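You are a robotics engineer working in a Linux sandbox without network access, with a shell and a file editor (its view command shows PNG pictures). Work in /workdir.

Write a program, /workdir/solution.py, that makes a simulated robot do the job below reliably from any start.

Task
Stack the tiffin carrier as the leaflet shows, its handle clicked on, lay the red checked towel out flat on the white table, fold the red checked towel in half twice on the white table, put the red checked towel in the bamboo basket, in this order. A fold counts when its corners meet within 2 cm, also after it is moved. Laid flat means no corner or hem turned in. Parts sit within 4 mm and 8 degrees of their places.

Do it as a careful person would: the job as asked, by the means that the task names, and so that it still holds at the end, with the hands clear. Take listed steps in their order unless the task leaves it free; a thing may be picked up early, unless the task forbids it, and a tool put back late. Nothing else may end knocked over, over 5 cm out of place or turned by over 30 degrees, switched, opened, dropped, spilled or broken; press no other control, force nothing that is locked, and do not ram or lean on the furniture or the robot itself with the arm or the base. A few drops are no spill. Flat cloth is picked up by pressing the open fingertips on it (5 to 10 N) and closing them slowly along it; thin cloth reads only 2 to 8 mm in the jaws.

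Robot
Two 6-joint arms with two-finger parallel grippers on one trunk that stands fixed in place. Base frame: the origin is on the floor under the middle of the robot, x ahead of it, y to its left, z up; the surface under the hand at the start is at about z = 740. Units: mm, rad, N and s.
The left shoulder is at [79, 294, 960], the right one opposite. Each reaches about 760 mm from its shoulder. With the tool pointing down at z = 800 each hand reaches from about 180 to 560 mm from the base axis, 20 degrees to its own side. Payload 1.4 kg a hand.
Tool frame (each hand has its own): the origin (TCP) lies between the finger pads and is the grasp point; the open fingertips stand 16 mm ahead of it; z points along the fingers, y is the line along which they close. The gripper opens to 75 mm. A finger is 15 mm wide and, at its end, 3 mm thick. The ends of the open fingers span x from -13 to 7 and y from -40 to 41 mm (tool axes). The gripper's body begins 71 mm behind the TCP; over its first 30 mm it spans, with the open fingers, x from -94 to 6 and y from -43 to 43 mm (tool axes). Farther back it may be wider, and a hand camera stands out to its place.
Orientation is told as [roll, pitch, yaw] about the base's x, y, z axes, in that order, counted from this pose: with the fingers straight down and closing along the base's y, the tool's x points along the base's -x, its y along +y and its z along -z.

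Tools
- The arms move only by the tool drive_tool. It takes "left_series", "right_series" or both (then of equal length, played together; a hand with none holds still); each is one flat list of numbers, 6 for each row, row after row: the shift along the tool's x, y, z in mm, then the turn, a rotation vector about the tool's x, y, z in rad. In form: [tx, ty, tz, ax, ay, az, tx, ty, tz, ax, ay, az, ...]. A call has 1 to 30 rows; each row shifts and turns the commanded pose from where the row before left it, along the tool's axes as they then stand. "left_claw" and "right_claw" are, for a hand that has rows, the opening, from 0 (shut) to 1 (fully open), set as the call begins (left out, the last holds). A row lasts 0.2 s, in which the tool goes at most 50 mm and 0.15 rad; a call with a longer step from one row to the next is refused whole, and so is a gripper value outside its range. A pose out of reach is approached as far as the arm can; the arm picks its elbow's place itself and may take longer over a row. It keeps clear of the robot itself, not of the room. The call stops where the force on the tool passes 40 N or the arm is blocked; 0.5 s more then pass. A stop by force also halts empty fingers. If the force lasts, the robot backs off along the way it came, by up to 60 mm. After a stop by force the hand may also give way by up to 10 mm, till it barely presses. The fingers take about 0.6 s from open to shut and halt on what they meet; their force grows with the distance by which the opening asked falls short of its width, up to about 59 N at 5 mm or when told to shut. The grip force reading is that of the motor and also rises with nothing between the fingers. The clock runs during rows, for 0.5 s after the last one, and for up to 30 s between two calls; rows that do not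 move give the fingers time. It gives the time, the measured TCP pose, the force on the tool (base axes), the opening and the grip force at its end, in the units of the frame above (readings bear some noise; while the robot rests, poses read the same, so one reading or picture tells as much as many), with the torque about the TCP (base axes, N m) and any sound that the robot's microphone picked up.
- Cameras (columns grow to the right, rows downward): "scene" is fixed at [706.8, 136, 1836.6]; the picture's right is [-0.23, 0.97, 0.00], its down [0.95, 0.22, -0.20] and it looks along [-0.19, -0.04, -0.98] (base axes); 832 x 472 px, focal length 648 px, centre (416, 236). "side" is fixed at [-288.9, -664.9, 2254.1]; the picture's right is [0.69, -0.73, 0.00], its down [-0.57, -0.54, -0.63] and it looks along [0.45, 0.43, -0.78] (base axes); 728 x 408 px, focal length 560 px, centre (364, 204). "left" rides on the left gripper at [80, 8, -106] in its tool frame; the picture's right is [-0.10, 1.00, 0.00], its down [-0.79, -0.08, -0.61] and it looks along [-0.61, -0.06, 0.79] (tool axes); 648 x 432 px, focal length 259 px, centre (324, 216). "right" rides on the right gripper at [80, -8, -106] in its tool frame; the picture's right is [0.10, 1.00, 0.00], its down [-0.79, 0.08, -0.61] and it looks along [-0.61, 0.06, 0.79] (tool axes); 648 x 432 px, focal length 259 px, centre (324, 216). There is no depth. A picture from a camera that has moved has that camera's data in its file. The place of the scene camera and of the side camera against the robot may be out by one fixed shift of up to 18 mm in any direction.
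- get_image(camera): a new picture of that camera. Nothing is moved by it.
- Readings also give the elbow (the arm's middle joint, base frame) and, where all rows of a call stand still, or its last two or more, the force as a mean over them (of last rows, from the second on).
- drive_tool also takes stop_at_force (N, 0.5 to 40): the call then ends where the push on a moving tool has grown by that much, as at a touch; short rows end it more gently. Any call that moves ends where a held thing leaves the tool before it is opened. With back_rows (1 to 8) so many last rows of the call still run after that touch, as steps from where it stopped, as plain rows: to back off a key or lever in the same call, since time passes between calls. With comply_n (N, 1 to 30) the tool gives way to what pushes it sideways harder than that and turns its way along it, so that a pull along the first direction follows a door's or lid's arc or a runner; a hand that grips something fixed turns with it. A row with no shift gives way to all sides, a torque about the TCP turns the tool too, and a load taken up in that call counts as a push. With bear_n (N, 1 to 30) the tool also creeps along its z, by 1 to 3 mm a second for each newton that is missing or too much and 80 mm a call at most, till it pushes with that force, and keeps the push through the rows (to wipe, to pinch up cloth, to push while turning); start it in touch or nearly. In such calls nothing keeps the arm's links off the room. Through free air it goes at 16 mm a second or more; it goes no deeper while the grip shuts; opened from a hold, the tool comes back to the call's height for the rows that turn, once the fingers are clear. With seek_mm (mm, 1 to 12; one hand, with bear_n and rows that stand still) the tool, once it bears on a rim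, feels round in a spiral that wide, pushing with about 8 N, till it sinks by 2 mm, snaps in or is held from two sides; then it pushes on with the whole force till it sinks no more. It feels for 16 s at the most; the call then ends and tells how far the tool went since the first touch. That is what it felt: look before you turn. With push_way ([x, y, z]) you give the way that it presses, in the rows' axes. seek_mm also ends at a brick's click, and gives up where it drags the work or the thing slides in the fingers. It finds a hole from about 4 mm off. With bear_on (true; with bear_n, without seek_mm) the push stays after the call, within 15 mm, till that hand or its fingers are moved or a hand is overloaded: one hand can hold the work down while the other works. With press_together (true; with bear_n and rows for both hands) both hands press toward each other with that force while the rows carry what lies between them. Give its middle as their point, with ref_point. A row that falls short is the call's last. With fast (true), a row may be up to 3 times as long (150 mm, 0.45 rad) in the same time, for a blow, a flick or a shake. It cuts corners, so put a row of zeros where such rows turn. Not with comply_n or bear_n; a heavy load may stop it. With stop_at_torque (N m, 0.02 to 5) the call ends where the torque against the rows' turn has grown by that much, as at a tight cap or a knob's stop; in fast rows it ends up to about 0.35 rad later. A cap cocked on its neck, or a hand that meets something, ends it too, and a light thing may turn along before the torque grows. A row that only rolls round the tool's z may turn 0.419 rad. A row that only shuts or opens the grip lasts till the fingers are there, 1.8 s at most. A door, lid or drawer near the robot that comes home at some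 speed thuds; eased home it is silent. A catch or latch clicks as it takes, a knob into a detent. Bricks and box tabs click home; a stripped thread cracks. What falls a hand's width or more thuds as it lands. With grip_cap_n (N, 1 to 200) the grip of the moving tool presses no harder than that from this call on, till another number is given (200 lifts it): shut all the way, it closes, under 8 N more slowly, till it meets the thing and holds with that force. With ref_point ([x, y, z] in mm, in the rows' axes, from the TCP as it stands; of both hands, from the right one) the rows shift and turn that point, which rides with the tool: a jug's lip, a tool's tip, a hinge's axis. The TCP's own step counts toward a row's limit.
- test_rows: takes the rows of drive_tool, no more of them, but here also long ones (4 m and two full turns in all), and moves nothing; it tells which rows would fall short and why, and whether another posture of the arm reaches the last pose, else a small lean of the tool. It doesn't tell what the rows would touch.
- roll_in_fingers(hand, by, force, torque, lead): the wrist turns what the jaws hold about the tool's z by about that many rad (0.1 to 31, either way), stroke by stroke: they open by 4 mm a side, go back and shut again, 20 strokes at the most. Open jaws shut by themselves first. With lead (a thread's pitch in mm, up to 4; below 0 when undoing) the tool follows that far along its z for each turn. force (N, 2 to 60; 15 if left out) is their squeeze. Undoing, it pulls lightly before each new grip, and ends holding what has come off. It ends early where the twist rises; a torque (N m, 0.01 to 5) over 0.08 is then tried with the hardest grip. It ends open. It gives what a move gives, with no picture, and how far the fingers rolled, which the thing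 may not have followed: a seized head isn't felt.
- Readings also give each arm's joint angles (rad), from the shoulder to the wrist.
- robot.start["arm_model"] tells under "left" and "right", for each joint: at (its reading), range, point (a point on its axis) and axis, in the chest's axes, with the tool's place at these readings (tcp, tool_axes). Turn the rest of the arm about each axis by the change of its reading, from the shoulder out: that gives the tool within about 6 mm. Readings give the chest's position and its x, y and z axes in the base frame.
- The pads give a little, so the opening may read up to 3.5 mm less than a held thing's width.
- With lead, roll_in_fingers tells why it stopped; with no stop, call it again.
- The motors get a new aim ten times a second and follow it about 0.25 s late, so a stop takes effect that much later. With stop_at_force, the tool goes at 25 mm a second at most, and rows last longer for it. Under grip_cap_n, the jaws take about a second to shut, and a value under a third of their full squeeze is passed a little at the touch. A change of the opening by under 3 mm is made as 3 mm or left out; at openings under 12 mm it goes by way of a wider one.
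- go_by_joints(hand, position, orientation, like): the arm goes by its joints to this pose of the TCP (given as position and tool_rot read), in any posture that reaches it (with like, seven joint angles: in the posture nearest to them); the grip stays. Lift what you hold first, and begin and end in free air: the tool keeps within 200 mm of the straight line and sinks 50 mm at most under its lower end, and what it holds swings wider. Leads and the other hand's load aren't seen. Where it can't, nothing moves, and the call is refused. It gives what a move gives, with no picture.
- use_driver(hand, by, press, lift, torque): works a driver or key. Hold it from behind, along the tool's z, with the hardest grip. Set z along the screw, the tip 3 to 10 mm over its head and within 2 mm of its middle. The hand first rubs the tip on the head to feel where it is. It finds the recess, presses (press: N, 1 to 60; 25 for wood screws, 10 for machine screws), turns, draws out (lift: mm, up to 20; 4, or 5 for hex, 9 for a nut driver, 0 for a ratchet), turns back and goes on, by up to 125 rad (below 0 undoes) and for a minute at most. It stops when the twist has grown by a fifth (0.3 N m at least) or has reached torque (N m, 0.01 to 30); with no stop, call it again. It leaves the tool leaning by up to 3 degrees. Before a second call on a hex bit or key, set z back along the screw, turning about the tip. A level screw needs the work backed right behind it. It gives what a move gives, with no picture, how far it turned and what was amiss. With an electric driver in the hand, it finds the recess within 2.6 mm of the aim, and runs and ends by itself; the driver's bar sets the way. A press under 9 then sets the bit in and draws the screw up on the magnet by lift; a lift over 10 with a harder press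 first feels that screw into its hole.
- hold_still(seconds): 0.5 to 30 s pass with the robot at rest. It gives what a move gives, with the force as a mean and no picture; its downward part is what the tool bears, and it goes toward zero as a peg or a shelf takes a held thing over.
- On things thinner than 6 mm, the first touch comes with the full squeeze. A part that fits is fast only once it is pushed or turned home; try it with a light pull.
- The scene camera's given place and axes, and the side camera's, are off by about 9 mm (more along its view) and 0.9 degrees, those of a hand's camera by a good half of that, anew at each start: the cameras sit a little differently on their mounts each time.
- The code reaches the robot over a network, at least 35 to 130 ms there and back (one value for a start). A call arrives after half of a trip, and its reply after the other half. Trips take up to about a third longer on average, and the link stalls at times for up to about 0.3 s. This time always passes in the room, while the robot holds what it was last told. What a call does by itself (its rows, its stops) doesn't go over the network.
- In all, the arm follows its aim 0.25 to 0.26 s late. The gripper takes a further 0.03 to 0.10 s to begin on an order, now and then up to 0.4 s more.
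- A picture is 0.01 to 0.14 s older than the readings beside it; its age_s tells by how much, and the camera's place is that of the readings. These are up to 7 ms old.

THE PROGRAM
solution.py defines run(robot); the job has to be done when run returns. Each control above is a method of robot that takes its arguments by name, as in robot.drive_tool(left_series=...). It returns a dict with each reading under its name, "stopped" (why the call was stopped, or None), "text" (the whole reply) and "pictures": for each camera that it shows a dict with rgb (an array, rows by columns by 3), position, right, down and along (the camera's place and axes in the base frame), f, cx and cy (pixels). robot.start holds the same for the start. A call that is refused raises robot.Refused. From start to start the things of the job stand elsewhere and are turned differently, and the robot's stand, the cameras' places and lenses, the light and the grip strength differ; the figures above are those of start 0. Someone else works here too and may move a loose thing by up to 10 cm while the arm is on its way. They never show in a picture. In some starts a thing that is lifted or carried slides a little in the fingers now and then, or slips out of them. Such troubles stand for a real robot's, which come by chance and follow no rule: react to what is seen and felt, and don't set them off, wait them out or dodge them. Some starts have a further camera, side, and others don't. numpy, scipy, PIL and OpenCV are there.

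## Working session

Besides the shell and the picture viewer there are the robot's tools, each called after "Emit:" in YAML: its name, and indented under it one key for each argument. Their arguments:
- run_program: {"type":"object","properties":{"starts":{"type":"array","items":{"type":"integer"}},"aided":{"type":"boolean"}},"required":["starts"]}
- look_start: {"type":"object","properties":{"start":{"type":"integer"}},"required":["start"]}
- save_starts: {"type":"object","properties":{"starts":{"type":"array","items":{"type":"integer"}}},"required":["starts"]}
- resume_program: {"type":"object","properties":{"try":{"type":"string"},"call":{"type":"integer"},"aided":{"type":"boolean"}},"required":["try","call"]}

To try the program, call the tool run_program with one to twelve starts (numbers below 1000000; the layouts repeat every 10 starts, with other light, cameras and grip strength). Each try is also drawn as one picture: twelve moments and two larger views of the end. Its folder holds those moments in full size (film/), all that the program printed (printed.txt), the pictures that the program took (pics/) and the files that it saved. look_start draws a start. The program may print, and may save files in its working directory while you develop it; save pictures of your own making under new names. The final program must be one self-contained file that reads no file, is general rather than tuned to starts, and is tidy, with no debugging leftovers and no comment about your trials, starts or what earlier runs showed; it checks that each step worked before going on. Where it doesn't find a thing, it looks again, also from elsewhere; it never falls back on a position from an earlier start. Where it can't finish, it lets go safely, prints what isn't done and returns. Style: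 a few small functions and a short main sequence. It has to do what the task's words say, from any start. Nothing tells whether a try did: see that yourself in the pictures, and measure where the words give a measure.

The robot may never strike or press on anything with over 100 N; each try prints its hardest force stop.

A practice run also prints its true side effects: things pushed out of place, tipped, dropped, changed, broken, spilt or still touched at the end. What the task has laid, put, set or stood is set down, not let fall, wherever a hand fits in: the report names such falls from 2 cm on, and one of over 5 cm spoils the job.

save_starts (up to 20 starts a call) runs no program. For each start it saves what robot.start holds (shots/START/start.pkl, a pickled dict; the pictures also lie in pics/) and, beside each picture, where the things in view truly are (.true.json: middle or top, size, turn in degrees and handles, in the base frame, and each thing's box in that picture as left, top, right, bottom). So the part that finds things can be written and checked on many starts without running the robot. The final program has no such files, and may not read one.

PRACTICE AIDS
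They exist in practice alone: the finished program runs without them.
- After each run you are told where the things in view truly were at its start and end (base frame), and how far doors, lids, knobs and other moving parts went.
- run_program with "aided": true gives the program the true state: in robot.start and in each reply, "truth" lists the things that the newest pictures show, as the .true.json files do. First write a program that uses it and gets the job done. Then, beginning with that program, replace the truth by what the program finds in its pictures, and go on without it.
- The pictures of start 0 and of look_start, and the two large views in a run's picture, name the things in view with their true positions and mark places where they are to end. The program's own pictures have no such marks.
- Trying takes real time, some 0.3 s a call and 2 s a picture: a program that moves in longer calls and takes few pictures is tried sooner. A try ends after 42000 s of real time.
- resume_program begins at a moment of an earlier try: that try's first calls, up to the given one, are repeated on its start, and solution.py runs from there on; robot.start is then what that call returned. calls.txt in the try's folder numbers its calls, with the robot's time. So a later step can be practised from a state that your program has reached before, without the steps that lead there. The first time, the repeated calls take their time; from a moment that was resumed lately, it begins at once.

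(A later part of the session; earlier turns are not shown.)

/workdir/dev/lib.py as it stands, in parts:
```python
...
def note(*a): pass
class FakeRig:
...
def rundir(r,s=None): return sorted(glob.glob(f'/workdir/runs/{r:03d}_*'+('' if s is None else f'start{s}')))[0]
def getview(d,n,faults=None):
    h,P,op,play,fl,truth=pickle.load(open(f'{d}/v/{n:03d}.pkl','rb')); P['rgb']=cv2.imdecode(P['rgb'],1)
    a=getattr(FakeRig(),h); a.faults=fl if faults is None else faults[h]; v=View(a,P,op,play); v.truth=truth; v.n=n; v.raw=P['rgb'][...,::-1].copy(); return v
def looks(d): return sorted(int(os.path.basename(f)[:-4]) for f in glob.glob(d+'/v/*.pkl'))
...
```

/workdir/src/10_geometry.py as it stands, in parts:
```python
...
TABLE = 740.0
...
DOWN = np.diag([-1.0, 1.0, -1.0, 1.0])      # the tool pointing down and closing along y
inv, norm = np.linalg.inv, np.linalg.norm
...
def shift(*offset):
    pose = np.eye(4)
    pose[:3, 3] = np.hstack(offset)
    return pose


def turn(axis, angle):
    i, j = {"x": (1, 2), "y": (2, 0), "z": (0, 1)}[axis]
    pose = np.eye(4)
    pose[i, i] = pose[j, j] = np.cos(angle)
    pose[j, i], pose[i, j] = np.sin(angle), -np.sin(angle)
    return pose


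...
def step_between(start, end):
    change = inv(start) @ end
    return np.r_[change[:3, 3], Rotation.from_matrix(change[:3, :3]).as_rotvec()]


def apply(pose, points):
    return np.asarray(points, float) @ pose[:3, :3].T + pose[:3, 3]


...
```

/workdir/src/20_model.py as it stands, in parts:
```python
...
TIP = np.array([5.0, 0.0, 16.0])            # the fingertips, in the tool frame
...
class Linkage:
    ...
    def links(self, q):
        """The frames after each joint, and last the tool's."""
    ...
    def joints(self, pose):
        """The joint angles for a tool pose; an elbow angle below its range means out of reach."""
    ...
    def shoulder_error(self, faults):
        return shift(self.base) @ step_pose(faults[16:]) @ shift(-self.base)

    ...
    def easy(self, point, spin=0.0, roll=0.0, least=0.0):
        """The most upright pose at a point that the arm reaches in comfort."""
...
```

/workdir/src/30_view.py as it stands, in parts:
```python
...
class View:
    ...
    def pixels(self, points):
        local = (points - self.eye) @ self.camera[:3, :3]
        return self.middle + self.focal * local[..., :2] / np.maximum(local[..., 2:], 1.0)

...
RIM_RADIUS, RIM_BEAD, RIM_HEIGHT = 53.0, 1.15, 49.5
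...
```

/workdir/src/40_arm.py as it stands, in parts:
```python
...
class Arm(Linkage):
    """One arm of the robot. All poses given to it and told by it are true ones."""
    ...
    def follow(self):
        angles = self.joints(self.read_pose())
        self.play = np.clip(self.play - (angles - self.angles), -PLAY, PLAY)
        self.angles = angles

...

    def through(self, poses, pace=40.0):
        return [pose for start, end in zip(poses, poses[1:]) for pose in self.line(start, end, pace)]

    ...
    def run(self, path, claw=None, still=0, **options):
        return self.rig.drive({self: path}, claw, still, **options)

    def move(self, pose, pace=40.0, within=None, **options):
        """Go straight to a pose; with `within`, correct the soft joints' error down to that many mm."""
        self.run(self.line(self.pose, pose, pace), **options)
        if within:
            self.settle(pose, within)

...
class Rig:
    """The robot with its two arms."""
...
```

```bash
cd /workdir && cat src/30_view.py src/50_parts.py src/60_tiffin.py src/90_main.py dev/debug.py dev/build.sh
```

```text
# ---------------------------------------------------------------- pictures

class View:
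    """A picture from a hand's camera, placed by the arm's present calibration."""

    def __init__(self, arm, picture, opening, play):
        self.arm, self.opening = arm, opening
        self.focal, self.middle = picture["f"], np.array([picture["cx"], picture["cy"]]) - 0.5
        read = shift(picture["position"])
        read[:3, :3] = np.c_[picture["right"], picture["down"], picture["along"]]
        self.angles = arm.joints(read @ inv(arm.mount)) + play
        self.torques = arm.weight_torques(self.angles + arm.faults[:6])
        self.place(arm.faults)
        self.rgb = np.asarray(picture["rgb"], np.float32)
        self.clear = self.beside_gripper()
        self.rgb = self.rgb / self.table_colour()
        self.shade = np.log(self.rgb[..., :2].mean(2) + 0.06)
        soft = cv2.GaussianBlur(self.shade, (0, 0), 0.7)
        self.slope = np.dstack([cv2.Sobel(soft, -1, 1, 0), cv2.Sobel(soft, -1, 0, 1)]) / 8 * self.clear[..., None]

    def place(self, faults):
        self.tool = self.arm.true_pose(self.angles, self.torques, faults)
        self.camera = self.tool @ self.arm.mount @ step_pose(faults[10:16])
        self.eye = self.camera[:3, 3]

    def pixels(self, points):
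        local = (points - self.eye) @ self.camera[:3, :3]
        return self.middle + self.focal * local[..., :2] / np.maximum(local[..., 2:], 1.0)

    def rays(self, pixels):
        slopes = (np.asarray(pixels, float) - self.middle) / self.focal
        return slopes @ self.camera[:3, :2].T + self.camera[:3, 2]

    def on_level(self, pixels, z):
        rays = self.rays(pixels)
        return self.eye + rays * (z - self.eye[2]) / np.minimum(rays[..., 2:], -1e-3)

    def sample(self, layer, points):
        """A layer of the picture at points in space; 0 where they are out of view."""
        where = np.clip(self.pixels(points), -9, 9999).astype(np.float32)
        values = cv2.remap(layer, where.reshape(-1, *where.shape[-2:]), None, cv2.INTER_LINEAR)
        return values.reshape(where.shape[:-1] + layer.shape[2:])

    def sees(self, points):
        return self.sample(self.clear, points) > 0.99

    def beside_gripper(self):
        """1 where the gripper does not cover the picture."""
        finger = np.array([[7, 0, 16], [7, 2, 16], [-13, 0, 2], [-13, 3, 2], [8, 16, -38],
                           [10, 0, -62], [10, 23, -62], [-60, 0, -72], [-60, 23, -72]])
        finger = finger + [0, self.opening / 2, 0]
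        rack = list(itertools.product((8, -90), (-23, 23), (-59, -150)))
        rail = list(itertools.product((0, -90), (-48, 48), (-66, -150)))
        covered = np.zeros(self.rgb.shape[:2], np.uint8)
        for part in (finger, finger * [1, -1, 1], rack, rail):
            cv2.fillConvexPoly(covered, cv2.convexHull(self.pixels(apply(self.tool, part)).astype(np.int32)), 1)
        return 1 - cv2.dilate(covered, disk(9)).astype(np.float32)

    def blank(self, points):
        """Disregard the part of the picture that a held thing with these outer points covers."""
        cv2.fillConvexPoly(self.clear, cv2.convexHull(self.pixels(points).astype(np.int32)), 0)
        self.slope *= self.clear[..., None]

    def table_colour(self):
        points = grid(np.arange(340, 720, 6), np.arange(-600, 700, 6), TABLE)
        colours = self.sample(self.rgb, points)[self.sees(points)]
        if len(colours) < 200:
            colours = self.rgb[self.clear > 0][::20]
        colours = colours[colours.sum(1) >= np.percentile(colours.sum(1), 30)] + 1
        tints = np.log(colours[:, [0, 2]] / colours[:, [1]])
        tint = np.median(tints, 0)
        for width in (0.1, 0.05, 0.03):
            weights = np.exp(-((tints - tint) ** 2).sum(1) / (2 * width ** 2)) + 1e-9
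            tint = weights @ tints / weights.sum()
        return (weights @ colours / weights.sum()).astype(np.float32)

    def edge_strength(self, points, tangents):
        """From 0 to 1, how clearly an edge runs along each tangent."""
        along = unit(self.pixels(points + tangents) - self.pixels(points))
        slope = self.sample(self.slope, points)
        across = abs(slope[..., 0] * along[..., 1] - slope[..., 1] * along[..., 0])
        excess = np.maximum(across - 1.5 * abs((slope * along).sum(-1)), 0)
        return excess / (excess + 0.04)


def fingertip_pixels(views):
    """Where the open fingertips stand in the picture: the peaks of what is dark in every view."""
    view = views[0]
    shade = np.percentile([v.rgb.mean(2) for v in views], 70, axis=0)
    found = []
    for side in (-1, 1):
        tip = np.array([5.2, side * (view.opening / 2 + 2), 16])
        column, row = view.pixels(apply(view.tool, tip)).astype(int) - 30
        patch = shade[row:row + 90, column:column + 61]
        dark = patch < (np.percentile(patch, 8) + np.median(patch[:30])) / 2
        _, labels, stats, _ = cv2.connectedComponentsWithStats(dark.astype(np.uint8))
        rows, columns = np.nonzero(labels == 1 + stats[1:, cv2.CC_STAT_AREA].argmax())
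        if rows.min() > 0:
            found.append((tip, np.array([column + columns[rows < rows.min() + 3].mean(), row + rows.min() - 0.5])))
    return found


# ---------------------------------------------------------------- tier rims, and calibration by them

RIM_RADIUS, RIM_BEAD, RIM_HEIGHT = 53.0, 1.15, 49.5
TIERS = ("rice tier", "rendang tier", "green bean tier")


def rim_edge(view, rim, radii, count):
    """For each spoke and radius, how much a dark blue bead seems to end there."""
    spokes = circle(count)[:, None]
    inner, outer = (rim[..., None, None, :3, 3] + ((radii + d)[:, None] * spokes) @ rim[..., None, :3, :3].swapaxes(-1, -2)
                    for d in (-2.0, 2.0))
    colour = view.sample(view.rgb, inner)
    blue = (colour[..., 2] - colour[..., :2].max(-1)) / (colour.mean(-1) + 0.1)
    rise = view.sample(view.shade, outer) - view.sample(view.shade, inner)
    return np.clip(rise / 0.5, 0, 1) * np.clip(0.4 + 6 * blue, 0, 1) * view.sees(inner) * view.sees(outer)


def trace_rim(view, rim, slack=6.0):
    """Pixels on the outer edge of a rim that lies near the given pose."""
    radii, spokes = np.arange(40, 70, 0.25), circle(90)
    edge = cv2.GaussianBlur(rim_edge(view, rim, radii, 90).astype(np.float32), (9, 1), 0)
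    x, y = spokes[:, :2].T
    waves = np.c_[np.ones(90), x, y, x * x - y * y, 2 * x * y]
    fit = np.full(90, RIM_RADIUS + RIM_BEAD)
    for width in (slack, 3.0, 2.0):
        best = (edge * np.exp(-0.5 * ((radii - fit[:, None]) / width) ** 2)).argmax(1)
        good = edge[np.arange(90), best] > 0.25
        if good.sum() < 20:
            return np.zeros((0, 2))
        fit = waves @ least_squares(lambda w: np.r_[(waves @ w - radii[best])[good], w[3:] / 2],
                                    [fit.mean(), 0, 0, 0, 0], loss="cauchy").x
    light = np.exp(view.sample(view.shade, apply(rim, spokes[:, None] * radii[:, None])))
    slope = np.maximum(np.gradient(light, axis=1), 0) ** 2 * (abs(radii - fit[:, None]) < 2.5) + 1e-12
    exact = slope @ radii / slope.sum(1)
    good &= abs(radii[best] - fit) < 1.5
    return view.pixels(apply(rim, spokes * exact[:, None]))[good]


def rim_misfit(view, pixels, centre, normal=UP):
    """By how many pixels the sight lines miss grazing the bead of a rim."""
    rays = unit(view.rays(pixels))
    distance = (centre - view.eye) @ normal / (rays @ normal)
    spokes = unit(view.eye + distance[:, None] * rays - centre)
    outward = unit(np.cross(rays, np.cross(normal, spokes)))
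    return (((view.eye - centre - RIM_RADIUS * spokes) * outward).sum(1) - RIM_BEAD) * view.focal / distance


def rim_centre(view, pixels, z):
    """The centre of the level rim through these pixels."""
    points = view.on_level(pixels, z)
    centre = np.r_[np.linalg.lstsq(np.c_[2 * points[:, :2], np.ones(len(points))], (points[:, :2] ** 2).sum(1), rcond=None)[0][:2], z]
    misfit = rim_misfit(view, pixels, centre)
    change = np.array([rim_misfit(view, pixels, centre + d) - misfit for d in np.eye(3)[:2]]).T
    return centre - np.r_[np.linalg.lstsq(change, misfit, rcond=None)[0], 0]


def filling(view, centre):
    """Which tier has its rim here, by the colour of the food; None if it is no tier."""
    points = centre + (circle(24)[:, None] * np.arange(6, 34, 3)[:, None]).reshape(-1, 3) - 10 * UP
    colours = view.sample(view.rgb, points)[view.sees(points)]
    if len(colours) < 60:
        return None
    red, green, blue = np.median(colours, 0)
    if red > 1.25 * green and red < 0.85:
        return "rendang tier"
    if green > 1.6 * blue and green > 1.05 * red:
        return "green bean tier"
    if green > 0.55 and max(red, green, blue) < 1.12 * min(red, green, blue):
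        return "rice tier"
    return None


def find_tiers(view):
    """The tiers that stand on the table in this view, each with the pixels of its rim."""
    points = grid(np.arange(200, 760, 2.0), np.arange(-320, 560, 2.0), TABLE + RIM_HEIGHT)
    colour, shade = view.sample(view.rgb, points), view.sample(view.shade, points)
    seen = cv2.erode(view.sees(points).astype(np.uint8), disk(5))
    blue = (colour[..., 2] - colour[..., :2].max(-1)) / (colour.mean(-1) + 0.1)
    bead = np.clip((cv2.dilate(shade, disk(5)) - shade) / 0.5, 0, 1) * np.clip(8 * blue, 0, 1) * seen
    bead = cv2.dilate(bead.astype(np.float32), disk(3))
    reach = 2 * np.hypot(*np.mgrid[-30:31, -30:31])
    rings = [(abs(reach - radius) < 1).astype(np.float32) for radius in range(47, 58, 2)]
    votes = np.max([cv2.filter2D(bead, -1, ring / ring.sum()) for ring in rings], 0)
    found = {}
    for _ in range(5):
        _, best, _, (column, row) = cv2.minMaxLoc(votes)
        cv2.circle(votes, (column, row), 35, 0, -1)
        name = filling(view, points[row, column])
        if best > 0.25 and name and name not in found:
            pixels = trace_rim(view, shift(points[row, column]))
            if len(pixels) >= 40:
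                found[name] = pixels
    return found


def calibrate(arms, sightings, fingertips):
    """Fit the arms' faults so that each tier has its true size and one place in all pictures."""
    def misfits(values):
        faults = dict(zip(arms, FAULTS + FAULT_SPREAD * values.reshape(len(arms), -1)))
        result, centres = [values], {}
        for view, tiers in sightings:
            view.place(faults.get(view.arm, view.arm.faults))
            for name, pixels in tiers.items():
                centre = rim_centre(view, pixels, TABLE + RIM_HEIGHT)
                result.append(softened(rim_misfit(view, pixels, centre)[:, None], 0.6) * 0.7)
                centres.setdefault(name, []).append(centre[:2])
        for places in centres.values():
            gaps = np.array([a - b for a, b in itertools.combinations(places, 2)]).reshape(-1, 2)
            result.append(softened(gaps, tolerance) * 2 / np.sqrt(len(places)))
        for view, tips in fingertips:
            view.place(faults.get(view.arm, view.arm.faults))
            result += [softened(np.array([view.pixels(apply(view.tool, tip)) - pixel]), 3.0) for tip, pixel in tips]
        return np.concatenate(result)

    values = np.concatenate([(arm.faults - FAULTS) / FAULT_SPREAD for arm in arms])
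    for tolerance in (2.0,) if values.any() else (20.0, 2.0):
        values = least_squares(misfits, values, ftol=1e-3, max_nfev=12).x
    for arm, scaled in zip(arms, values.reshape(len(arms), -1)):
        arm.faults = FAULTS + FAULT_SPREAD * scaled
    misfits(values)


def softened(vectors, scale):
    """Residuals shortened so that outliers count for little."""
    size = norm(vectors, axis=1, keepdims=True) / scale + 1e-6
    return (vectors * np.sqrt(np.log1p(size ** 2)) / size).ravel()


# ---------------------------------------------------------------- finding the carrier's parts

ROD_OFFSET, ROD_HEIGHT, ROD_RADIUS = 64.0, 182.0, 3.0
FRAME_FLOOR, TIER_PITCH, LUG_HEIGHT = 4.0, 48.0, 39.0


def strokes(*lines, spacing=2.0):
    """Points and tangents along straight lines."""
    points = [np.linspace(a, b, 2 + int(norm(np.subtract(b, a)) / spacing))[1:-1] for a, b in lines]
    tangents = [np.tile(unit(np.subtract(b, a)), (len(p), 1)) for (a, b), p in zip(lines, points)]
    return np.stack([np.vstack(points), np.vstack(tangents)])


def hoop(radius, height, count=48):
    return np.stack([circle(count) * radius + height * UP, np.cross(UP, circle(count))])


def both_ends(outline):
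    return np.hstack([outline, outline * [-1, -1, 1]])


LUGS = both_ends(strokes(*[((58, y, LUG_HEIGHT), (74, y, LUG_HEIGHT)) for y in (-11.6, -4.7, 4.7, 11.6)],
                         *[((73, 4 * s, LUG_HEIGHT), (73, 12 * s, LUG_HEIGHT)) for s in (-1, 1)]))
TABS = both_ends(strokes(((54, -14, 3), (73, -14, 3)), ((54, 14, 3), (73, 14, 3)), ((73, -14, 3), (73, 14, 3)), spacing=4))


def outline_score(view, poses, outline):
    """How well an outline lies on the picture's edges, for one pose or a stack of them."""
    points, tangents = (part @ poses[..., :3, :3].swapaxes(-1, -2) for part in outline)
    return view.edge_strength(points + poses[..., None, :3, 3], tangents).mean(-1)


def tube_score(view, poses, axis, radius):
    """The same for the two flanks of round bars along the given strokes."""
    points, tangents = (part @ poses[..., :3, :3].swapaxes(-1, -2) for part in axis)
    points = points + poses[..., None, :3, 3]
    flank = radius * unit(np.cross(tangents, points - view.eye))
    one, other = view.edge_strength(points + flank, tangents), view.edge_strength(points - flank, tangents)
    return ((one + other) / 4 + np.sqrt(one * other) / 2).mean(-1)


def best_pose(score, pose, spans, rounds=4, count=5):
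    """Search ever finer grids of steps round a pose; spans are half widths for the six parts of a step."""
    for _ in range(rounds):
        steps = np.array(list(itertools.product(*[np.linspace(-s, s, count) if s else [0] for s in spans])))
        poses = pose @ np.array([step_pose(step) for step in steps[norm(steps, axis=1).argsort()]])
        scores = score(poses)
        pose, spans = poses[scores.argmax()], np.multiply(spans, 2.2 / count)
    return pose, scores.max()


def tier_pose(views, centre):
    """The pose of a tier on the table, its x along the lugs."""
    poses = np.array([standing(centre, yaw) for yaw in np.radians(np.arange(0, 180, 0.5))])
    return poses[sum(outline_score(view, poses, LUGS) for view in views).argmax()]


def stack_top(count):
    """The height of the top rim over the frame's foot, with so many tiers in it."""
    return FRAME_FLOOR + (count - 1) * TIER_PITCH + RIM_HEIGHT


def frame_score(views, poses, count):
    rods = both_ends(strokes(((ROD_OFFSET, 0, 10 + count * TIER_PITCH), (ROD_OFFSET, 0, ROD_HEIGHT)), spacing=6 - count))
    base = np.hstack([hoop(54, stack_top(count))] if count else [hoop(54, 4), hoop(50.5, 5), TABS])
    return sum(tube_score(view, poses, rods, ROD_RADIUS) + outline_score(view, poses, base) for view in views) / len(views)


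def find_frame(views, count, near=None):
    """The frame's pose, its x through the rods, and how well it fits the views."""
    def score(poses):
        return frame_score(views, poses, count)

    if near is not None:
        return best_pose(score, near, (6, 6, 0, 0, 0, 0.1), count=7)
    places = grid(np.arange(240, 620, 3.0), np.arange(0, 560, 3.0), TABLE)
    ring = hoop(54, stack_top(count), 24) if count else hoop(52.5, 4, 24)
    votes = sum(view.edge_strength(places[:, :, None] + ring[0], ring[1]).mean(-1) for view in views)
    found = []
    for _ in range(12):
        _, _, _, (column, row) = cv2.minMaxLoc(votes)
        cv2.circle(votes, (column, row), 5, 0, -1)
        poses = np.array([standing(places[row, column], yaw) for yaw in np.radians(np.arange(0, 180, 1.5))])
        found.append(best_pose(score, poses[score(poses).argmax()], (3, 3, 0, 0, 0, 0.04)))
    return max(found, key=lambda item: item[1])


def fit_held_tier(view, guess):
    """The pose of the tier in the hand; None if it is not there."""
    radii = np.array([RIM_RADIUS + RIM_BEAD])
    lift = shift(0, 0, RIM_HEIGHT)
    grip = inv(view.tool) @ guess @ lift
    tool, _ = best_pose(lambda tools: rim_edge(view, tools @ grip, radii, 36).mean((-1, -2)), view.tool, (6, 0, 6, 0.12, 0.16, 0.08), 3)
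    rim = tool @ grip
    for slack in (4.0, 2.5):
        pixels = trace_rim(view, rim, slack)
        if len(pixels) < 35:
            return None

        def misfit(step):
            pose = rim @ step_pose(np.r_[step, 0])
            return rim_misfit(view, pixels, pose[:3, 3], pose[:3, 2])

        rim = rim @ step_pose(np.r_[least_squares(misfit, np.zeros(5), loss="cauchy", f_scale=0.6).x, 0])
    return best_pose(lambda poses: outline_score(view, poses, LUGS), rim @ inv(lift), (0, 0, 0, 0, 0, 0.35), 2, 71)[0]


# ---------------------------------------------------------------- what stands where

class Scene:
    """What is known of the things on the table."""

    def __init__(self, rig):
        self.rig = rig
        self.sightings, self.fingertips = [], []
        self.tiers, self.stacked, self.frame = {}, 0, None

    def obstacles(self, without=None):
        points = [apply(pose, circle(16) * 58 + 52 * UP) for name, pose in self.tiers.items() if name != without]
        if self.frame is not None:
            points.append(apply(self.frame, [(x, 0, z) for x in (-ROD_OFFSET, ROD_OFFSET) for z in np.linspace(0, ROD_HEIGHT, 13)]))
            points += [apply(self.frame, circle(16) * 54 + stack_top(level + 1) * UP) for level in range(self.stacked)]
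        return np.vstack(points + [np.zeros((0, 3))])


def survey(scene):
    """Look over the table from several postures, calibrate both arms by it and find the tiers and the frame."""
    left, right = scene.rig.arms
    rounds = ((right, ((400, -190, 0, 0), (400, -110, 1.0, -0.3), (430, -90, -1.2, 0.3), (300, -130, 0.5, 0.3), (430, -130, 0.3, 0))),
              (left, ((360, 300, 0, 0), (420, 330, -1.2, 0.3), (400, 120, -0.6, 0), (410, 160, 1.7, -0.35),
                      (300, 130, 0.4, -0.3), (420, 140, 0.4, 0.2))))
    park(left)
    for arm, postures in rounds:
        views = []
        for x, y, spin, roll in postures:
            arm.move(arm.easy((x, y, TABLE + (250 if arm is left else 190)), spin, roll))
            views.append(arm.look())
        scene.sightings += [(view, {}) for view in views]
        scene.fingertips.append((views[0], fingertip_pixels(views)))
        if arm is right:
            park(right)
    for _ in range(2):
        scene.sightings = [(view, find_tiers(view)) for view, _ in scene.sightings]
        calibrate(scene.rig.arms, scene.sightings, scene.fingertips)
    for name in TIERS:
        locate_tier(scene, name)
    scene.frame, _ = find_frame(views, 0)


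def park(arm):
    if arm.pose[2, 3] < TABLE + 230:
        arm.move(arm.easy(np.r_[arm.pose[:2, 3], TABLE + 250], arm.angles[5]))
    arm.move(arm.easy((280, 400 * arm.side, TABLE + 250)))


def locate_tier(scene, name):
    """Update a tier's pose from its newest sighting and the earlier ones that agree with it."""
    seen = [(view, rim_centre(view, tiers[name], TABLE + RIM_HEIGHT)) for view, tiers in scene.sightings if name in tiers]
    if seen:
        centre = seen[-1][1]
        scene.tiers[name] = tier_pose([view for view, place in seen if norm(place - centre) < 3], centre)


# ---------------------------------------------------------------- stacking the tiers

TIER_BODY = np.vstack([circle(16) * 52, circle(6) * 25, [[70, 0, 36], [-70, 0, 36]]])
OVER_RODS = ROD_HEIGHT + 18


def beside(tier, grip):
    """Where a held tier waits so that the camera sees the place that it is bound for."""
    return shift(-115 * unit((tier @ grip - tier)[:2, 3]), 0) @ tier


def plan_tier(scene, name):
    """A grip on the tier's wall that suits both its place and the frame: the tier's pose and the tool's in its axes."""
    arm, obstacles, options = scene.rig.left, scene.obstacles(name), []
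    seat = raised(scene.frame, FRAME_FLOOR + scene.stacked * TIER_PITCH)
    for side, slant, lean, taken, put in itertools.product((1, -1), (0.17, 0.26, 0.45, 0.7), (0, 0.15, 0.3, 0.45, 0.6), (0, np.pi), (0, np.pi)):
        grip = turn("z", side * slant) @ shift(0, 51 * side, RIM_HEIGHT - 16) @ turn("y", -lean) @ DOWN @ shift(-TIP)
        start, end = scene.tiers[name] @ turn("z", taken), seat @ turn("z", put)
        over = raised(scene.frame, OVER_RODS) @ turn("z", put)
        poses = [pose @ grip for pose in (start, raised(start, 70), beside(over, grip), over, raised(end, 50), end)]
        leeway, gap = min(map(arm.leeway, poses)), min(arm.clearance(pose, obstacles) for pose in poses)
        if leeway > 0.04 and gap > 7:
            options.append((min(leeway, 0.25) + min(gap, 18) / 60 - 0.2 * abs(lean - 0.2) - 0.1 * slant, start, grip, poses))
    for _, start, grip, poses in sorted(options, key=lambda option: -option[0])[:12]:
        if route(arm, poses[1], poses[2], obstacles, apply(inv(grip), TIER_BODY)):
            return start, grip, poses[3] @ inv(grip)
    raise Trouble(f"no grip on the {name} is within reach")


def sight_tier(scene, name):
    """Look again from where the hand is. True if the tier still stands where it was thought to."""
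    view, before = scene.rig.left.look(), scene.tiers[name]
    found = {key: pixels for key, pixels in find_tiers(view).items() if key in scene.tiers}
    scene.sightings.append((view, found))
    if name not in found:
        raise Trouble(f"the {name} is not in sight")
    locate_tier(scene, name)
    return norm(scene.tiers[name][:2, 3] - before[:2, 3]) < 6


def same_way(pose, like):
    """A pose, or the one half a turn from it, whichever is turned more like the other."""
    return pose if pose[:2, 0] @ like[:2, 0] > 0 else pose @ turn("z", np.pi)


def take_tier(scene, name):
    arm = scene.rig.left
    start, grip, over = plan_tier(scene, name)
    travel(arm, raised(start @ grip, 70), scene.obstacles(), claw=26, within=3)
    for height in (26, 0):
        if not sight_tier(scene, name):
            raise Trouble(f"the {name} has been moved")
        start = same_way(scene.tiers[name], start)
        arm.move(raised(start @ grip, height), pace=15, within=1.5)
    arm.grip(0)
    arm.move(raised(start @ grip, 70), pace=15, within=4)
    return grip, over


def held_tier(view, grip):
    """The grip as the picture shows it; the tier is then blanked out of the picture."""
    pose = fit_held_tier(view, view.tool @ inv(grip))
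    if pose is None:
        raise Trouble("the tier is not in the hand")
    view.blank(apply(pose, np.vstack([circle(24) * 54, circle(24) * 56 + 52 * UP])))
    return inv(pose) @ view.tool


def stack_tier(scene, name):
    arm = scene.rig.left
    grip, over = take_tier(scene, name)
    note('nominal', grip)
    grip = held_tier(arm.look(), grip)
    note('held', grip)
    calibrate([arm], scene.sightings, scene.fingertips)
    travel(arm, beside(over, grip) @ grip, scene.obstacles(name), apply(inv(grip), TIER_BODY))
    views = []
    for height in (OVER_RODS, ROD_HEIGHT - LUG_HEIGHT + 12):
        views.append(arm.look())
        grip = held_tier(views[-1], grip)
        note('held', grip)
        scene.frame, fit = find_frame(views, scene.stacked, same_way(scene.frame, over))
        note('frame', scene.frame, fit)
        arm.move(raised(scene.frame, height) @ grip, pace=25, within=3 if height == OVER_RODS else 0.8)
    arm.look()
    seat = FRAME_FLOOR + scene.stacked * TIER_PITCH
    for height in [ROD_HEIGHT - LUG_HEIGHT - 8] + list(np.linspace(ROD_HEIGHT - LUG_HEIGHT - 25, seat + 8, 3)) + [seat - 5, seat - 5]:
        arm.move(raised(scene.frame, height) @ grip, pace=10)
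        note('down', height, inv(scene.frame) @ arm.pose @ inv(grip))
    note('held', held_tier(arm.look(), grip))
    arm.grip(14)
    arm.look()
    arm.move(raised(scene.frame, seat + 30) @ grip, pace=15, within=2)
    arm.move(raised(scene.frame, OVER_RODS) @ grip, pace=25)
    arm.look()
    del scene.tiers[name]
    scene.stacked += 1


def run(robot):
    scene = Scene(Rig(robot))
    survey(scene)
    note('survey', scene.frame, *scene.tiers.values())
    for name in TIERS:
        stack_tier(scene, name)


# ==== development only ====
import pickle as _pk, time as _time, traceback as _tb, os as _os, re as _re
np.set_printoptions(precision=1, suppress=True, linewidth=200)
def _fmt(x):
    if isinstance(x, np.ndarray) and x.shape == (4, 4):
        R = x[:3, :3] if x[2, 2] > 0 else x[:3, :3] @ DOWN[:3, :3]
        return '<%.1f %.1f %.1f | y%.1f p%.1f r%.1f>' % (*x[:3, 3], *Rotation.from_matrix(R).as_euler('ZYX', degrees=True))
    if isinstance(x, (float, np.floating)): return '%.2f' % x
    if isinstance(x, np.ndarray): return str(np.round(x, 1).tolist()).replace(' ', '')
    if isinstance(x, (list, tuple)): return '(' + ' '.join(map(_fmt, x)) + ')'
    return str(x)
def note(*a):
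    with open('log.txt', 'a') as f: print(*map(_fmt, a), file=f)
class _Spy:
    def __init__(s, robot):
        s.r = robot; s.start = robot.start; s.Refused = robot.Refused; s.n = 0; s.seen = {}; s.truth = {}; s.tell(robot.start)
    def tell(s, r):
        for t in r.get('truth', []):
            s.truth[t['name']] = t
            d = (t.get('centre'), t.get('yaw'), t.get('tilt')) if 'own_corners' not in t else (np.array(t['own_corners']).astype(int).tolist(), t['lies_open'], t['top_z'])
            if d[0] and s.seen.get(t['name']) != d: s.seen[t['name']] = d; note('      TRUE', t['name'], str(d).replace('.0', '').replace(' ', ''))
    def get_image(s, **k):
        r = s.r.get_image(**k); s.n += 1; s.last = r; s.tell(r); return r
    def drive_tool(s, **k):
        r = s.r.drive_tool(**k); s.n += 1
        for h in ('left', 'right'):
            if h + '_series' in k:
                note('   .', s.n, h[0], 't%.0f' % r['clock'], 'n%d' % (len(k[h + '_series']) // 6), np.array(r[h + '_position']), 'F', np.array(r[h + '_contact_force']), 'op', r[h + '_opening'], *[f'{a}={b}' for a, b in k.items() if 'series' not in a and 'claw' not in a])
        extra = {a: b for a, b in r.items() if b and not _re.match(r'(left|right)_|chest|clock|text|pictures|truth|.*joints allow', a)}
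        if extra: note('   !!', s.n, str(extra)[:330])
        s.tell(r); return r
    def __getattr__(s, a):
        s.n += 1; return getattr(s.r, a)
_look = Arm.look
def _look2(self):
    v = _look(self); r = self.rig.robot; v.n = r.n; _os.makedirs('v', exist_ok=True)
    P = dict(r.last['pictures'][self.name]); P['rgb'] = cv2.imencode('.png', P['rgb'])[1]
    _pk.dump((self.name, P, self.opening, self.play, self.faults, dict(r.truth)), open('v/%03d.pkl' % r.n, 'wb')); note('   look', r.n, self.name); return v
Arm.look = _look2
_cal = calibrate
def calibrate(arms, *a):
    t = _time.time(); _cal(arms, *a)
    for arm in arms: note('   cal', arm.name, np.degrees(arm.faults[:6]), arm.faults[10:13], arm.faults[16:19], '%.1fs' % (_time.time() - t), ''.join(str(len(d)) for v, d in a[0] if v.arm is arm))
_run = run
def run(robot):
    t = _time.time()
    try: _run(_Spy(robot))
    except Exception: note(_tb.format_exc()); print(_tb.format_exc()[-200:])
    note('real', _time.time() - t)
#!/bin/bash
# build.sh [extra dev files placed before debug.py]
cd /workdir; cat src/*.py "$@" dev/debug.py > solution.py; python3 -m py_compile solution.py; rm -rf __pycache__
```

```bash
cd /workdir && cat dev/lib.py dev/show.py dev/mont.py; ls runs runs/005_start0; cat runs/005_start0/log.txt | tail -30
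```

```text
import glob,pickle,sys,time,json,os
os.environ['OPENBLAS_NUM_THREADS']='1'
for _f in sorted(glob.glob('/workdir/src/*.py')): exec(compile(open(_f).read(),_f,'exec'))
from mont import mont
np.set_printoptions(precision=2,suppress=True,linewidth=170)
def bgr(x,g=150): return np.clip(x[...,::-1]*g,0,255).astype(np.uint8).copy()
def note(*a): pass
class FakeRig:
    def __init__(s):
        s.readings=pickle.load(open('/workdir/shots/0/start.pkl','rb')); s.left,s.right=s.arms=Arm(s,'left'),Arm(s,'right')
def rundir(r,s=None): return sorted(glob.glob(f'/workdir/runs/{r:03d}_*'+('' if s is None else f'start{s}')))[0]
def getview(d,n,faults=None):
    h,P,op,play,fl,truth=pickle.load(open(f'{d}/v/{n:03d}.pkl','rb')); P['rgb']=cv2.imdecode(P['rgb'],1)
    a=getattr(FakeRig(),h); a.faults=fl if faults is None else faults[h]; v=View(a,P,op,play); v.truth=truth; v.n=n; v.raw=P['rgb'][...,::-1].copy(); return v
def looks(d): return sorted(int(os.path.basename(f)[:-4]) for f in glob.glob(d+'/v/*.pkl'))
def lab(im,t): cv2.putText(im,str(t),(4,18),0,.6,(0,255,255),2); return im
def dots(im,v,X,col=(0,255,255),k=1):
    for p in v.pixels(X).reshape(-1,2): cv2.circle(im,tuple(np.clip(np.round((p+.5)*k-.5),-99,9999).astype(int)),1,col,-1)
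# show.py run start n1 n2 ... [cN] [sF]
from lib import *
d=rundir(int(sys.argv[1]),sys.argv[2]); A=sys.argv[3:]
c=[int(a[1:]) for a in A if a[0]=='c'] or [3]; s=[float(a[1:]) for a in A if a[0]=='s'] or [.7]
N=[]
for a in A:
    if a[0].isdigit(): N+=[n for n in looks(d) if int(a.split('-')[0])<=n<=int(a.split('-')[-1])]
mont([lab(getview(d,n).raw[:350].copy(),n) for n in N],'/workdir/my/a.png',c[0],s[0])
import sys, cv2, numpy as np, glob, os
def mont(files, out, cols=2, scale=1.0, rot=False, crop=None):
    ims=[]
    for f in files:
        im=cv2.imread(f) if isinstance(f,str) else f
        if crop: im=im[crop[1]:crop[3],crop[0]:crop[2]]
        if rot: im=im[::-1,::-1]
        im=cv2.resize(im,None,fx=scale,fy=scale,interpolation=cv2.INTER_CUBIC if scale>1 else cv2.INTER_AREA)
        if isinstance(f,str): cv2.putText(im,os.path.basename(f)[:-4],(4,16),0,0.55,(0,255,255),1)
        ims.append(im)
    h=max(i.shape[0] for i in ims); w=max(i.shape[1] for i in ims)
    rows=-(-len(ims)//cols)
    M=np.zeros((rows*h,cols*w,3),np.uint8)
    for k,i in enumerate(ims): M[k//cols*h:k//cols*h+i.shape[0],k%cols*w:k%cols*w+i.shape[1]]=i
    cv2.imwrite(out,M)
if __name__=='__main__':
    import argparse
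    a=argparse.ArgumentParser(); a.add_argument('f',nargs='+'); a.add_argument('-c',type=int,default=2); a.add_argument('-s',type=float,default=1); a.add_argument('-r',action='store_true'); a.add_argument('-o',default='my/a.png'); a.add_argument('-k',type=int,nargs=4)
    a=a.parse_args(); mont(a.f,a.o,a.c,a.s,a.r,a.k)
runs:
002_start0
003_start0
003_start4
003_start5
004_start2
005_start0
005_start4

runs/005_start0:
calls.txt
film
film.png
log.txt
pics
printed.txt
solution.py
v
      TRUE tiffin lid ([610,-94,753],-92,0)
      TRUE tiffin handle ([571,60,749],-96,90)
      TRUE red checked towel ([[603,-285,746],[523,-346,741],[386,-354,741],[516,-252,784]],0.2,803)
      TRUE bamboo basket ([535,496,757],-93,0)
   . 1 l t2 n5 [279.6,399.9,987.8] F [-2.0,-2.1,-1.1] op 75.00
   . 2 r t3 n4 [398.7,-188.7,927.9] F [-1.5,0.4,-1.1] op 75.00
   look 3 right
   . 4 r t6 n12 [402.2,-112.9,924.0] F [4.2,4.4,0.4] op 75.00
   look 5 right
Traceback (most recent call last):
  File "solution.py", line 874, in run
    try: _run(_Spy(robot))
         ~~~~^^^^^^^^^^^^^
  File "solution.py", line 822, in run
    survey(scene)
    ~~~~~~^^^^^^^
  File "solution.py", line 693, in survey
    arm.move(arm.easy((x, y, TABLE + (250 if arm is left else 190)), spin, roll))
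    ~~~~~~~~^^^^^^^^^^^^^^^^^^^^^^^^^^^^^^^^^^^^^^^^^^^^^^^^^^^^^^^^^^^^^^^^^^^^^
  File "solution.py", line 475, in move
    self.run(self.line(self.pose, pose, pace), **options)
    ~~~~~~~~^^^^^^^^^^^^^^^^^^^^^^^^^^^^^^^^^^^^^^^^^^^^^
  File "solution.py", line 471, in run
    return self.rig.drive({self: path}, claw, still, **options)
           ~~~~~~~~~~~~~~^^^^^^^^^^^^^^^^^^^^^^^^^^^^^^^^^^^^^^
  File "solution.py", line 504, in drive
    raise Trouble("a move is out of reach")
<run_path>.Trouble: a move is out of reach

real 6.01
```

View /workdir/start0/pics/000_scene.png

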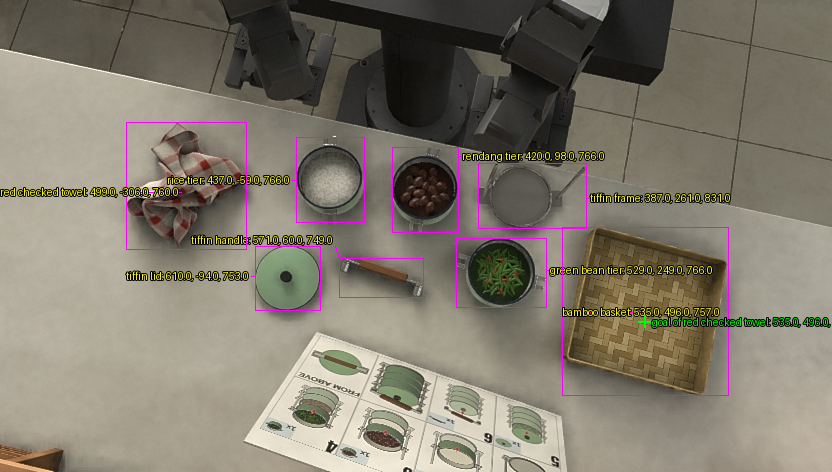

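```bash
cd /workdir && python3 - <<'E'
import re
p='src/40_arm.py'; s=open(p).read()
s=s.replace('''    def through(self, poses, pace=40.0):''','''    def sweep(self, start, end, pace=45.0):
        """Poses along the way on which all joints turn evenly."""
        error = self.shoulder_error(self.faults)
        first, last = (self.joints(inv(error) @ pose) for pose in (start, end))
        poses = [error @ self.links(q)[-1] for q in np.linspace(first, last, 9)]
        steps = np.array([step_between(a, b) for a, b in zip(poses, poses[1:])])
        count = 1 + int(8 * max(norm(steps[:, :3], axis=1).max() / pace, norm(steps[:, 3:], axis=1).max() / 0.135))
        return [error @ self.links(q)[-1] for q in np.linspace(first, last, count + 1)[1:]]

    def through(self, poses, pace=40.0):''')
open(p,'w').write(s)
p='src/60_tiffin.py'; s=open(p).read()
s=s.replace('''            arm.move(arm.easy((x, y, TABLE + (250 if arm is left else 190)), spin, roll))
''','''            arm.run(arm.sweep(arm.pose, arm.easy((x, y, TABLE + (250 if arm is left else 190)), spin, roll)))
''')
s=s.replace('''    arm.move(arm.easy((280, 400 * arm.side, TABLE + 250)))''','''    arm.run(arm.sweep(arm.pose, arm.easy((280, 400 * arm.side, TABLE + 250))))''')
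open(p,'w').write(s)
E
cat > dev/t6.py <<'E'
from lib import *
rig=FakeRig(); left,right=rig.arms
rounds = ((right, ((400, -190, 0, 0), (400, -110, 1.0, -0.3), (430, -90, -1.2, 0.3), (300, -130, 0.5, 0.3), (430, -130, 0.3, 0))),
              (left, ((280,400,0,0),(360, 300, 0, 0), (420, 330, -1.2, 0.3), (400, 120, -0.6, 0), (410, 160, 1.7, -0.35),
                      (300, 130, 0.4, -0.3), (420, 140, 0.4, 0.2))))
for arm,ps in rounds:
    P=[arm.easy((x, y, TABLE + (250 if arm is left else 190)), spin, roll) for x,y,spin,roll in ps]
    for a,b in zip(P,P[1:]):
        path=arm.sweep(a,b)
        print(arm.name,len(path),min(apply(p,[TIP+[0,-40,0],TIP+[0,40,0]])[:,2].min() for p in path)-TABLE, min(map(arm.leeway,path)), arm.joints(b))
E
cd dev && python3 t6.py; cd .. && dev/build.sh
```

```text
right 10 166.30804107062568 0.23176698414786823 [ 0.71  0.63  1.27  1.31 -0.29  0.79]
right 17 157.36888452667404 0.14549734035281303 [ 0.32  0.76  1.05  1.39  0.29 -0.99]
right 14 163.63248130066586 0.16088468862453942 [0.53 0.26 1.73 1.17 0.3  0.59]
right 4 169.99206219960763 0.14638035822044815 [ 0.46  0.74  1.01  1.39 -0.    0.27]
left 4 233.9999999999999 0.14090902421586282 [ 0.    0.28  1.47  1.4  -0.    0.  ]
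left 9 225.96591991818252 0.13815617332209307 [-0.15  0.43  1.34  1.4   0.3  -0.95]
left 5 226.69254075554898 0.1368661609363102 [-0.55  0.51  1.13  1.4   0.01 -0.54]
left 19 221.27122812786445 0.13718516611560894 [-0.12  0.42  1.37  1.39 -0.35  1.42]
left 12 224.4023357071568 0.1289609700777241 [-0.42  0.28  1.51  1.41 -0.29  0.2 ]
left 5 225.13829526910206 0.13743489282010435 [-0.46  0.52  1.12  1.37  0.21  0.44]
```

Emit:
run_program:
  starts: [0,4]
  aided: true

```text
start 0: the program ran to its end; ended at 58 s after 45 calls; force stops 0; side effects: tiffin rice is still touched; picture: runs/006_start0/film.png
truly, at the start (base frame, mm): tiffin frame middle [387.0, 261.0, 831.0], turned 100.0 degrees; rice tier middle [437.0, -59.0, 766.0], turned -166.0 degrees; rendang tier middle [420.0, 98.0, 766.0], turned 180.0 degrees; green bean tier middle [529.0, 249.0, 766.0], turned -93.0 degrees; tiffin lid middle [610.0, -94.0, 753.0], turned -92.0 degrees; tiffin handle middle [571.0, 60.0, 749.0], turned -96.0 degrees; red checked towel middle [499.0, -306.0, 760.0], its own corners [[603.0, -285.0, 746.0], [523.0, -346.0, 741.0], [386.0, -354.0, 741.0], [516.0, -252.0, 784.0]], 20% lying open; white table top [737.0, 240.0, 740.0], turned -90.0 degrees; towel basket top [535.0, 496.0, 744.0], turned -93.0 degrees; bamboo basket middle [535.0, 496.0, 757.0], turned -93.0 degrees
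truly, at the end (base frame, mm): tiffin frame middle [387.0, 261.0, 831.0], turned 100.0 degrees; rice tier middle [444.0, -54.0, 835.0], turned -156.0 degrees; rendang tier middle [420.0, 98.0, 766.0], turned 180.0 degrees; green bean tier middle [529.0, 249.0, 766.0], turned -93.0 degrees; tiffin lid middle [610.0, -94.0, 753.0], turned -92.0 degrees; tiffin handle middle [571.0, 60.0, 749.0], turned -96.0 degrees; red checked towel middle [499.0, -306.0, 760.0], its own corners [[603.0, -285.0, 746.0], [523.0, -346.0, 741.0], [386.0, -354.0, 741.0], [516.0, -252.0, 784.0]], 20% lying open; white table top [737.0, 240.0, 740.0], turned -90.0 degrees; towel basket top [535.0, 496.0, 744.0], turned -93.0 degrees; leaflet middle [805.0, 174.0, 873.0], turned -96.0 degrees
V(4.12.0) /io/opencv/modules/imgproc/src/imgwarp.cpp:1713: error: (-215:Assertion failed) dst.cols < SHRT_MAX && dst.rows < SHRT_MAX && src.cols < SHRT_MAX && src.rows < SHRT_MAX in function 'remap'

start 4: the program ran to its end; ended at 56 s after 46 calls; force stops 0; side effects: tiffin rice is still touched; picture: runs/006_start4/film.png
truly, at the start (base frame, mm): tiffin frame middle [370.0, 300.0, 831.0], turned -90.0 degrees; rice tier middle [385.0, -10.0, 766.0], turned 180.0 degrees; rendang tier middle [397.0, 132.0, 766.0], turned 3.0 degrees; green bean tier middle [536.0, 322.0, 766.0], turned 177.0 degrees; tiffin lid middle [546.0, -29.0, 753.0], turned 178.0 degrees; tiffin handle middle [515.0, 167.0, 749.0], turned -86.0 degrees; red checked towel middle [442.0, -256.0, 762.0], its own corners [[532.0, -211.0, 754.0], [478.0, -286.0, 741.0], [331.0, -328.0, 741.0], [457.0, -193.0, 746.0]], 20% lying open; white table top [687.0, 290.0, 740.0], turned -90.0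 degrees; towel basket top [441.0, 542.0, 744.0], turned -107.0 degrees; bamboo basket middle [441.0, 542.0, 757.0], turned -107.0 degrees
truly, at the end (base frame, mm): tiffin frame middle [370.0, 300.0, 831.0], turned -90.0 degrees; rice tier middle [393.0, -8.0, 831.0], turned -172.0 degrees; rendang tier middle [397.0, 132.0, 766.0], turned 3.0 degrees; green bean tier middle [536.0, 322.0, 766.0], turned 177.0 degrees; tiffin lid middle [546.0, -29.0, 753.0], turned 178.0 degrees; tiffin handle middle [515.0, 167.0, 749.0], turned -86.0 degrees; red checked towel middle [442.0, -256.0, 762.0], its own corners [[532.0, -211.0, 754.0], [478.0, -286.0, 741.0], [331.0, -328.0, 741.0], [457.0, -193.0, 746.0]], 20% lying open; white table top [687.0, 290.0, 740.0], turned -90.0 degrees; towel basket top [441.0, 542.0, 744.0], turned -107.0 degrees
V(4.12.0) /io/opencv/modules/imgproc/src/imgwarp.cpp:1713: error: (-215:Assertion failed) dst.cols < SHRT_MAX && dst.rows < SHRT_MAX && src.cols < SHRT_MAX && src.rows < SHRT_MAX in function 'remap'
```

```bash
cd /workdir && grep -v '^   look' runs/006_start0/log.txt | tail -52 | head -28; grep -v '^   look' runs/006_start4/log.txt | tail -52 | head -28
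```

```text
   cal right [0.5,-0.2,0.3,0.4,-1.9,-0.4] [-2.4,2.5,6.0] [4.6,1.5,-5.2] 2.9s 21222
   cal left [-0.6,0.1,0.3,-1.9,1.4,0.6] [-3.8,0.7,4.0] [-4.8,-1.8,-0.7] 1.0s 313213
   cal right [0.4,-0.1,0.3,0.4,-1.9,-0.4] [-2.3,2.4,6.1] [4.8,1.8,-4.7] 1.0s 21222
survey <390.0 258.5 740.0 | y99.6 p0.0 r0.0> <438.4 -61.5 740.0 | y13.5 p0.0 r0.0> <421.6 96.0 740.0 | y179.0 p0.0 r0.0> <531.8 246.4 740.0 | y86.5 p0.0 r0.0>
   . 26 l t42 n5 [416.8,-8.6,861.0] F [-0.4,1.2,0.7] op 25.90
   . 28 l t44 n3 [418.1,-11.5,818.8] F [0.1,-0.6,1.1] op 25.90
   . 29 l t44 n1 [413.7,-8.6,810.5] F [1.9,-1.4,-1.1] op 25.90
   . 30 l t45 n1 [417.3,-10.1,817.9] F [-0.8,2.1,0.5] op 25.90
   . 31 l t46 n1 [416.8,-9.3,816.7] F [3.8,-2.6,-1.6] op 25.90
   . 33 l t47 n2 [418.9,-9.6,798.3] F [-1.6,1.0,1.0] op 25.90
   . 34 l t48 n1 [418.2,-7.9,792.1] F [-2.5,2.9,4.2] op 25.90
   . 35 l t49 n1 [417.0,-9.2,792.5] F [-2.3,1.4,2.0] op 25.90
   . 36 l t50 n1 [416.8,-9.6,792.7] F [0.8,0.5,3.1] op 25.90
   . 37 l t51 n1 [416.6,-9.7,792.5] F [0.4,-1.0,3.4] op 25.70
   . 38 l t52 n1 [416.7,-9.6,792.5] F [0.9,-1.4,4.1] op 25.70
   . 39 l t52 n1 [416.5,-9.9,792.4] F [-0.8,0.4,4.3] op 25.90
   . 40 l t53 n1 [416.6,-9.9,792.5] F [0.5,0.0,4.9] op 25.90
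   . 41 l t54 n1 [416.6,-9.8,792.3] F [0.6,0.0,5.0] op 25.90
   . 42 l t55 n3 [417.1,-10.7,792.5] F [0.0,0.3,4.4] op 3.80
      TRUE rice tier ([446,-57,767],-155,1)
   . 43 l t57 n5 [406.5,-0.3,830.2] F [0.2,0.2,-2.7] op 3.80
      TRUE rice tier ([433,-46,798],-155,4)
   . 44 l t58 n1 [416.1,-7.8,863.3] F [6.1,-4.6,-1.9] op 3.80
      TRUE rice tier ([444,-54,835],-156,1)
nominal <-10.6 49.9 50.1 | y14.9 p-8.6 r0.0>
Traceback (most recent call last):
  File "solution.py", line 883, in run
    try: _run(_Spy(robot))
survey <361.5 298.5 740.0 | y89.9 p0.0 r0.0> <375.9 -11.4 740.0 | y178.0 p0.0 r0.0> <387.6 131.1 740.0 | y3.0 p0.0 r0.0> <528.0 321.0 740.0 | y176.5 p0.0 r0.0>
   . 27 l t41 n4 [377.7,44.1,860.3] F [-3.4,2.2,0.0] op 26.10
   . 28 l t42 n1 [375.8,37.7,858.7] F [-1.3,0.9,-0.6] op 26.10
   . 30 l t44 n3 [374.8,35.3,818.3] F [-0.3,-0.2,1.2] op 26.10
   . 31 l t44 n1 [374.2,36.9,815.8] F [-0.4,-0.3,1.4] op 26.10
   . 32 l t45 n1 [375.0,37.7,816.1] F [-1.2,0.3,0.0] op 26.10
   . 34 l t46 n2 [375.0,37.7,792.1] F [-0.1,1.1,3.8] op 26.10
   . 35 l t47 n1 [375.3,38.2,792.0] F [-0.3,-0.6,2.4] op 26.10
   . 36 l t48 n1 [375.5,38.1,791.9] F [0.0,-0.3,4.0] op 26.10
   . 37 l t48 n1 [375.2,37.7,791.9] F [-0.9,-0.5,5.3] op 26.10
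   . 38 l t49 n1 [375.0,37.6,791.8] F [-0.6,0.3,6.2] op 26.10
   . 39 l t50 n1 [375.7,38.2,791.9] F [1.4,-1.0,5.5] op 26.10
   . 40 l t51 n1 [375.2,37.9,791.7] F [-1.7,1.5,5.1] op 26.10
   . 41 l t51 n1 [375.3,37.9,791.6] F [-0.4,1.6,5.5] op 26.10
   . 42 l t52 n1 [375.4,38.1,791.5] F [-1.4,1.1,5.6] op 26.10
   . 43 l t54 n3 [377.1,36.5,791.8] F [-1.0,-0.6,5.5] op 3.10
      TRUE rice tier ([394,-11,766],-172,1)
   . 44 l t55 n5 [368.4,46.9,834.0] F [-3.4,2.8,-4.0] op 3.10
      TRUE rice tier ([384,0,804],-172,3)
   . 45 l t56 n1 [376.6,39.2,859.5] F [-0.7,1.0,-3.1] op 3.10
      TRUE rice tier ([393,-8,831],-172,0)
nominal <-10.6 49.9 50.1 | y14.9 p-8.6 r0.0>
Traceback (most recent call last):
  File "solution.py", line 883, in run
    try: _run(_Spy(robot))
```

```bash
cd /workdir && python3 - <<'E'
p='src/30_view.py'; s=open(p).read()
s=s.replace('''        where = np.clip(self.pixels(points), -9, 9999).astype(np.float32)
        values = cv2.remap(layer, where.reshape(-1, *where.shape[-2:]), None, cv2.INTER_LINEAR)
        return values.reshape(where.shape[:-1] + layer.shape[2:])
''','''        where = np.clip(self.pixels(points), -9, 9999).astype(np.float32)
        count = where.size // 2
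        values = cv2.remap(layer, np.resize(where, (count // 256 + 1, 256, 2)), None, cv2.INTER_LINEAR)
        return values.reshape(-1, *layer.shape[2:])[:count].reshape(where.shape[:-1] + layer.shape[2:])
''')
open(p,'w').write(s)
p='src/60_tiffin.py'; s=open(p).read()
s=s.replace('''shift(0, 51 * side, RIM_HEIGHT - 16) @ turn("y", -lean) @ DOWN @ shift(-TIP)''','''shift(-7.5, 51 * side, RIM_HEIGHT - 13) @ turn("y", -lean) @ DOWN @ shift(-TIP)''')
open(p,'w').write(s)
p='dev/debug.py'; s=open(p).read()
s=s.replace('''                note('   .', s.n, h[0], 't%.0f' % r['clock'], 'n%d' % (len(k[h + '_series']) // 6), np.array(r[h + '_position']), 'F',''','''                _rig.readings = r; a = getattr(_rig, h); a.follow()
                note('   .', s.n, h[0], 't%.0f' % r['clock'], 'n%d' % (len(k[h + '_series']) // 6), a.pose @ shift(TIP), 'F',''')
s=s.replace('''_look = Arm.look''','''_init = Rig.__init__
def _init2(self, robot):
    global _rig
    _rig = self; _init(self, robot)
Rig.__init__ = _init2
_look = Arm.look''')
open(p,'w').write(s)
E
cd dev; python3 - <<'E'
from lib import *
for s in (0,4):
    d=rundir(6,s); n=looks(d); print(n)
    v=getview(d,n[-1])
    import re
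    L=[l for l in open(d+'/log.txt') if l.startswith('   .')]
    print(v.tool@shift(TIP), L[-1])
E
python3 show.py 6 0 27-50 c3 s0.8
```

```text
[3, 5, 7, 9, 11, 15, 17, 19, 21, 23, 25, 27, 32, 45]
[[ -0.87  -0.48   0.13 414.38]
 [ -0.47   0.88   0.08 -14.53]
 [ -0.15   0.    -0.99 845.41]
 [  0.     0.     0.     1.  ]]    . 44 l t58 n1 [416.1,-7.8,863.3] F [6.1,-4.6,-1.9] op 3.80

[4, 6, 8, 10, 12, 16, 18, 20, 22, 24, 26, 29, 33, 46]
[[ -0.95  -0.26   0.15 364.12]
 [ -0.26   0.96   0.05  37.59]
 [ -0.15   0.01  -0.99 841.93]
 [  0.     0.     0.     1.  ]]    . 45 l t56 n1 [376.6,39.2,859.5] F [-0.7,1.0,-3.1] op 3.10
```

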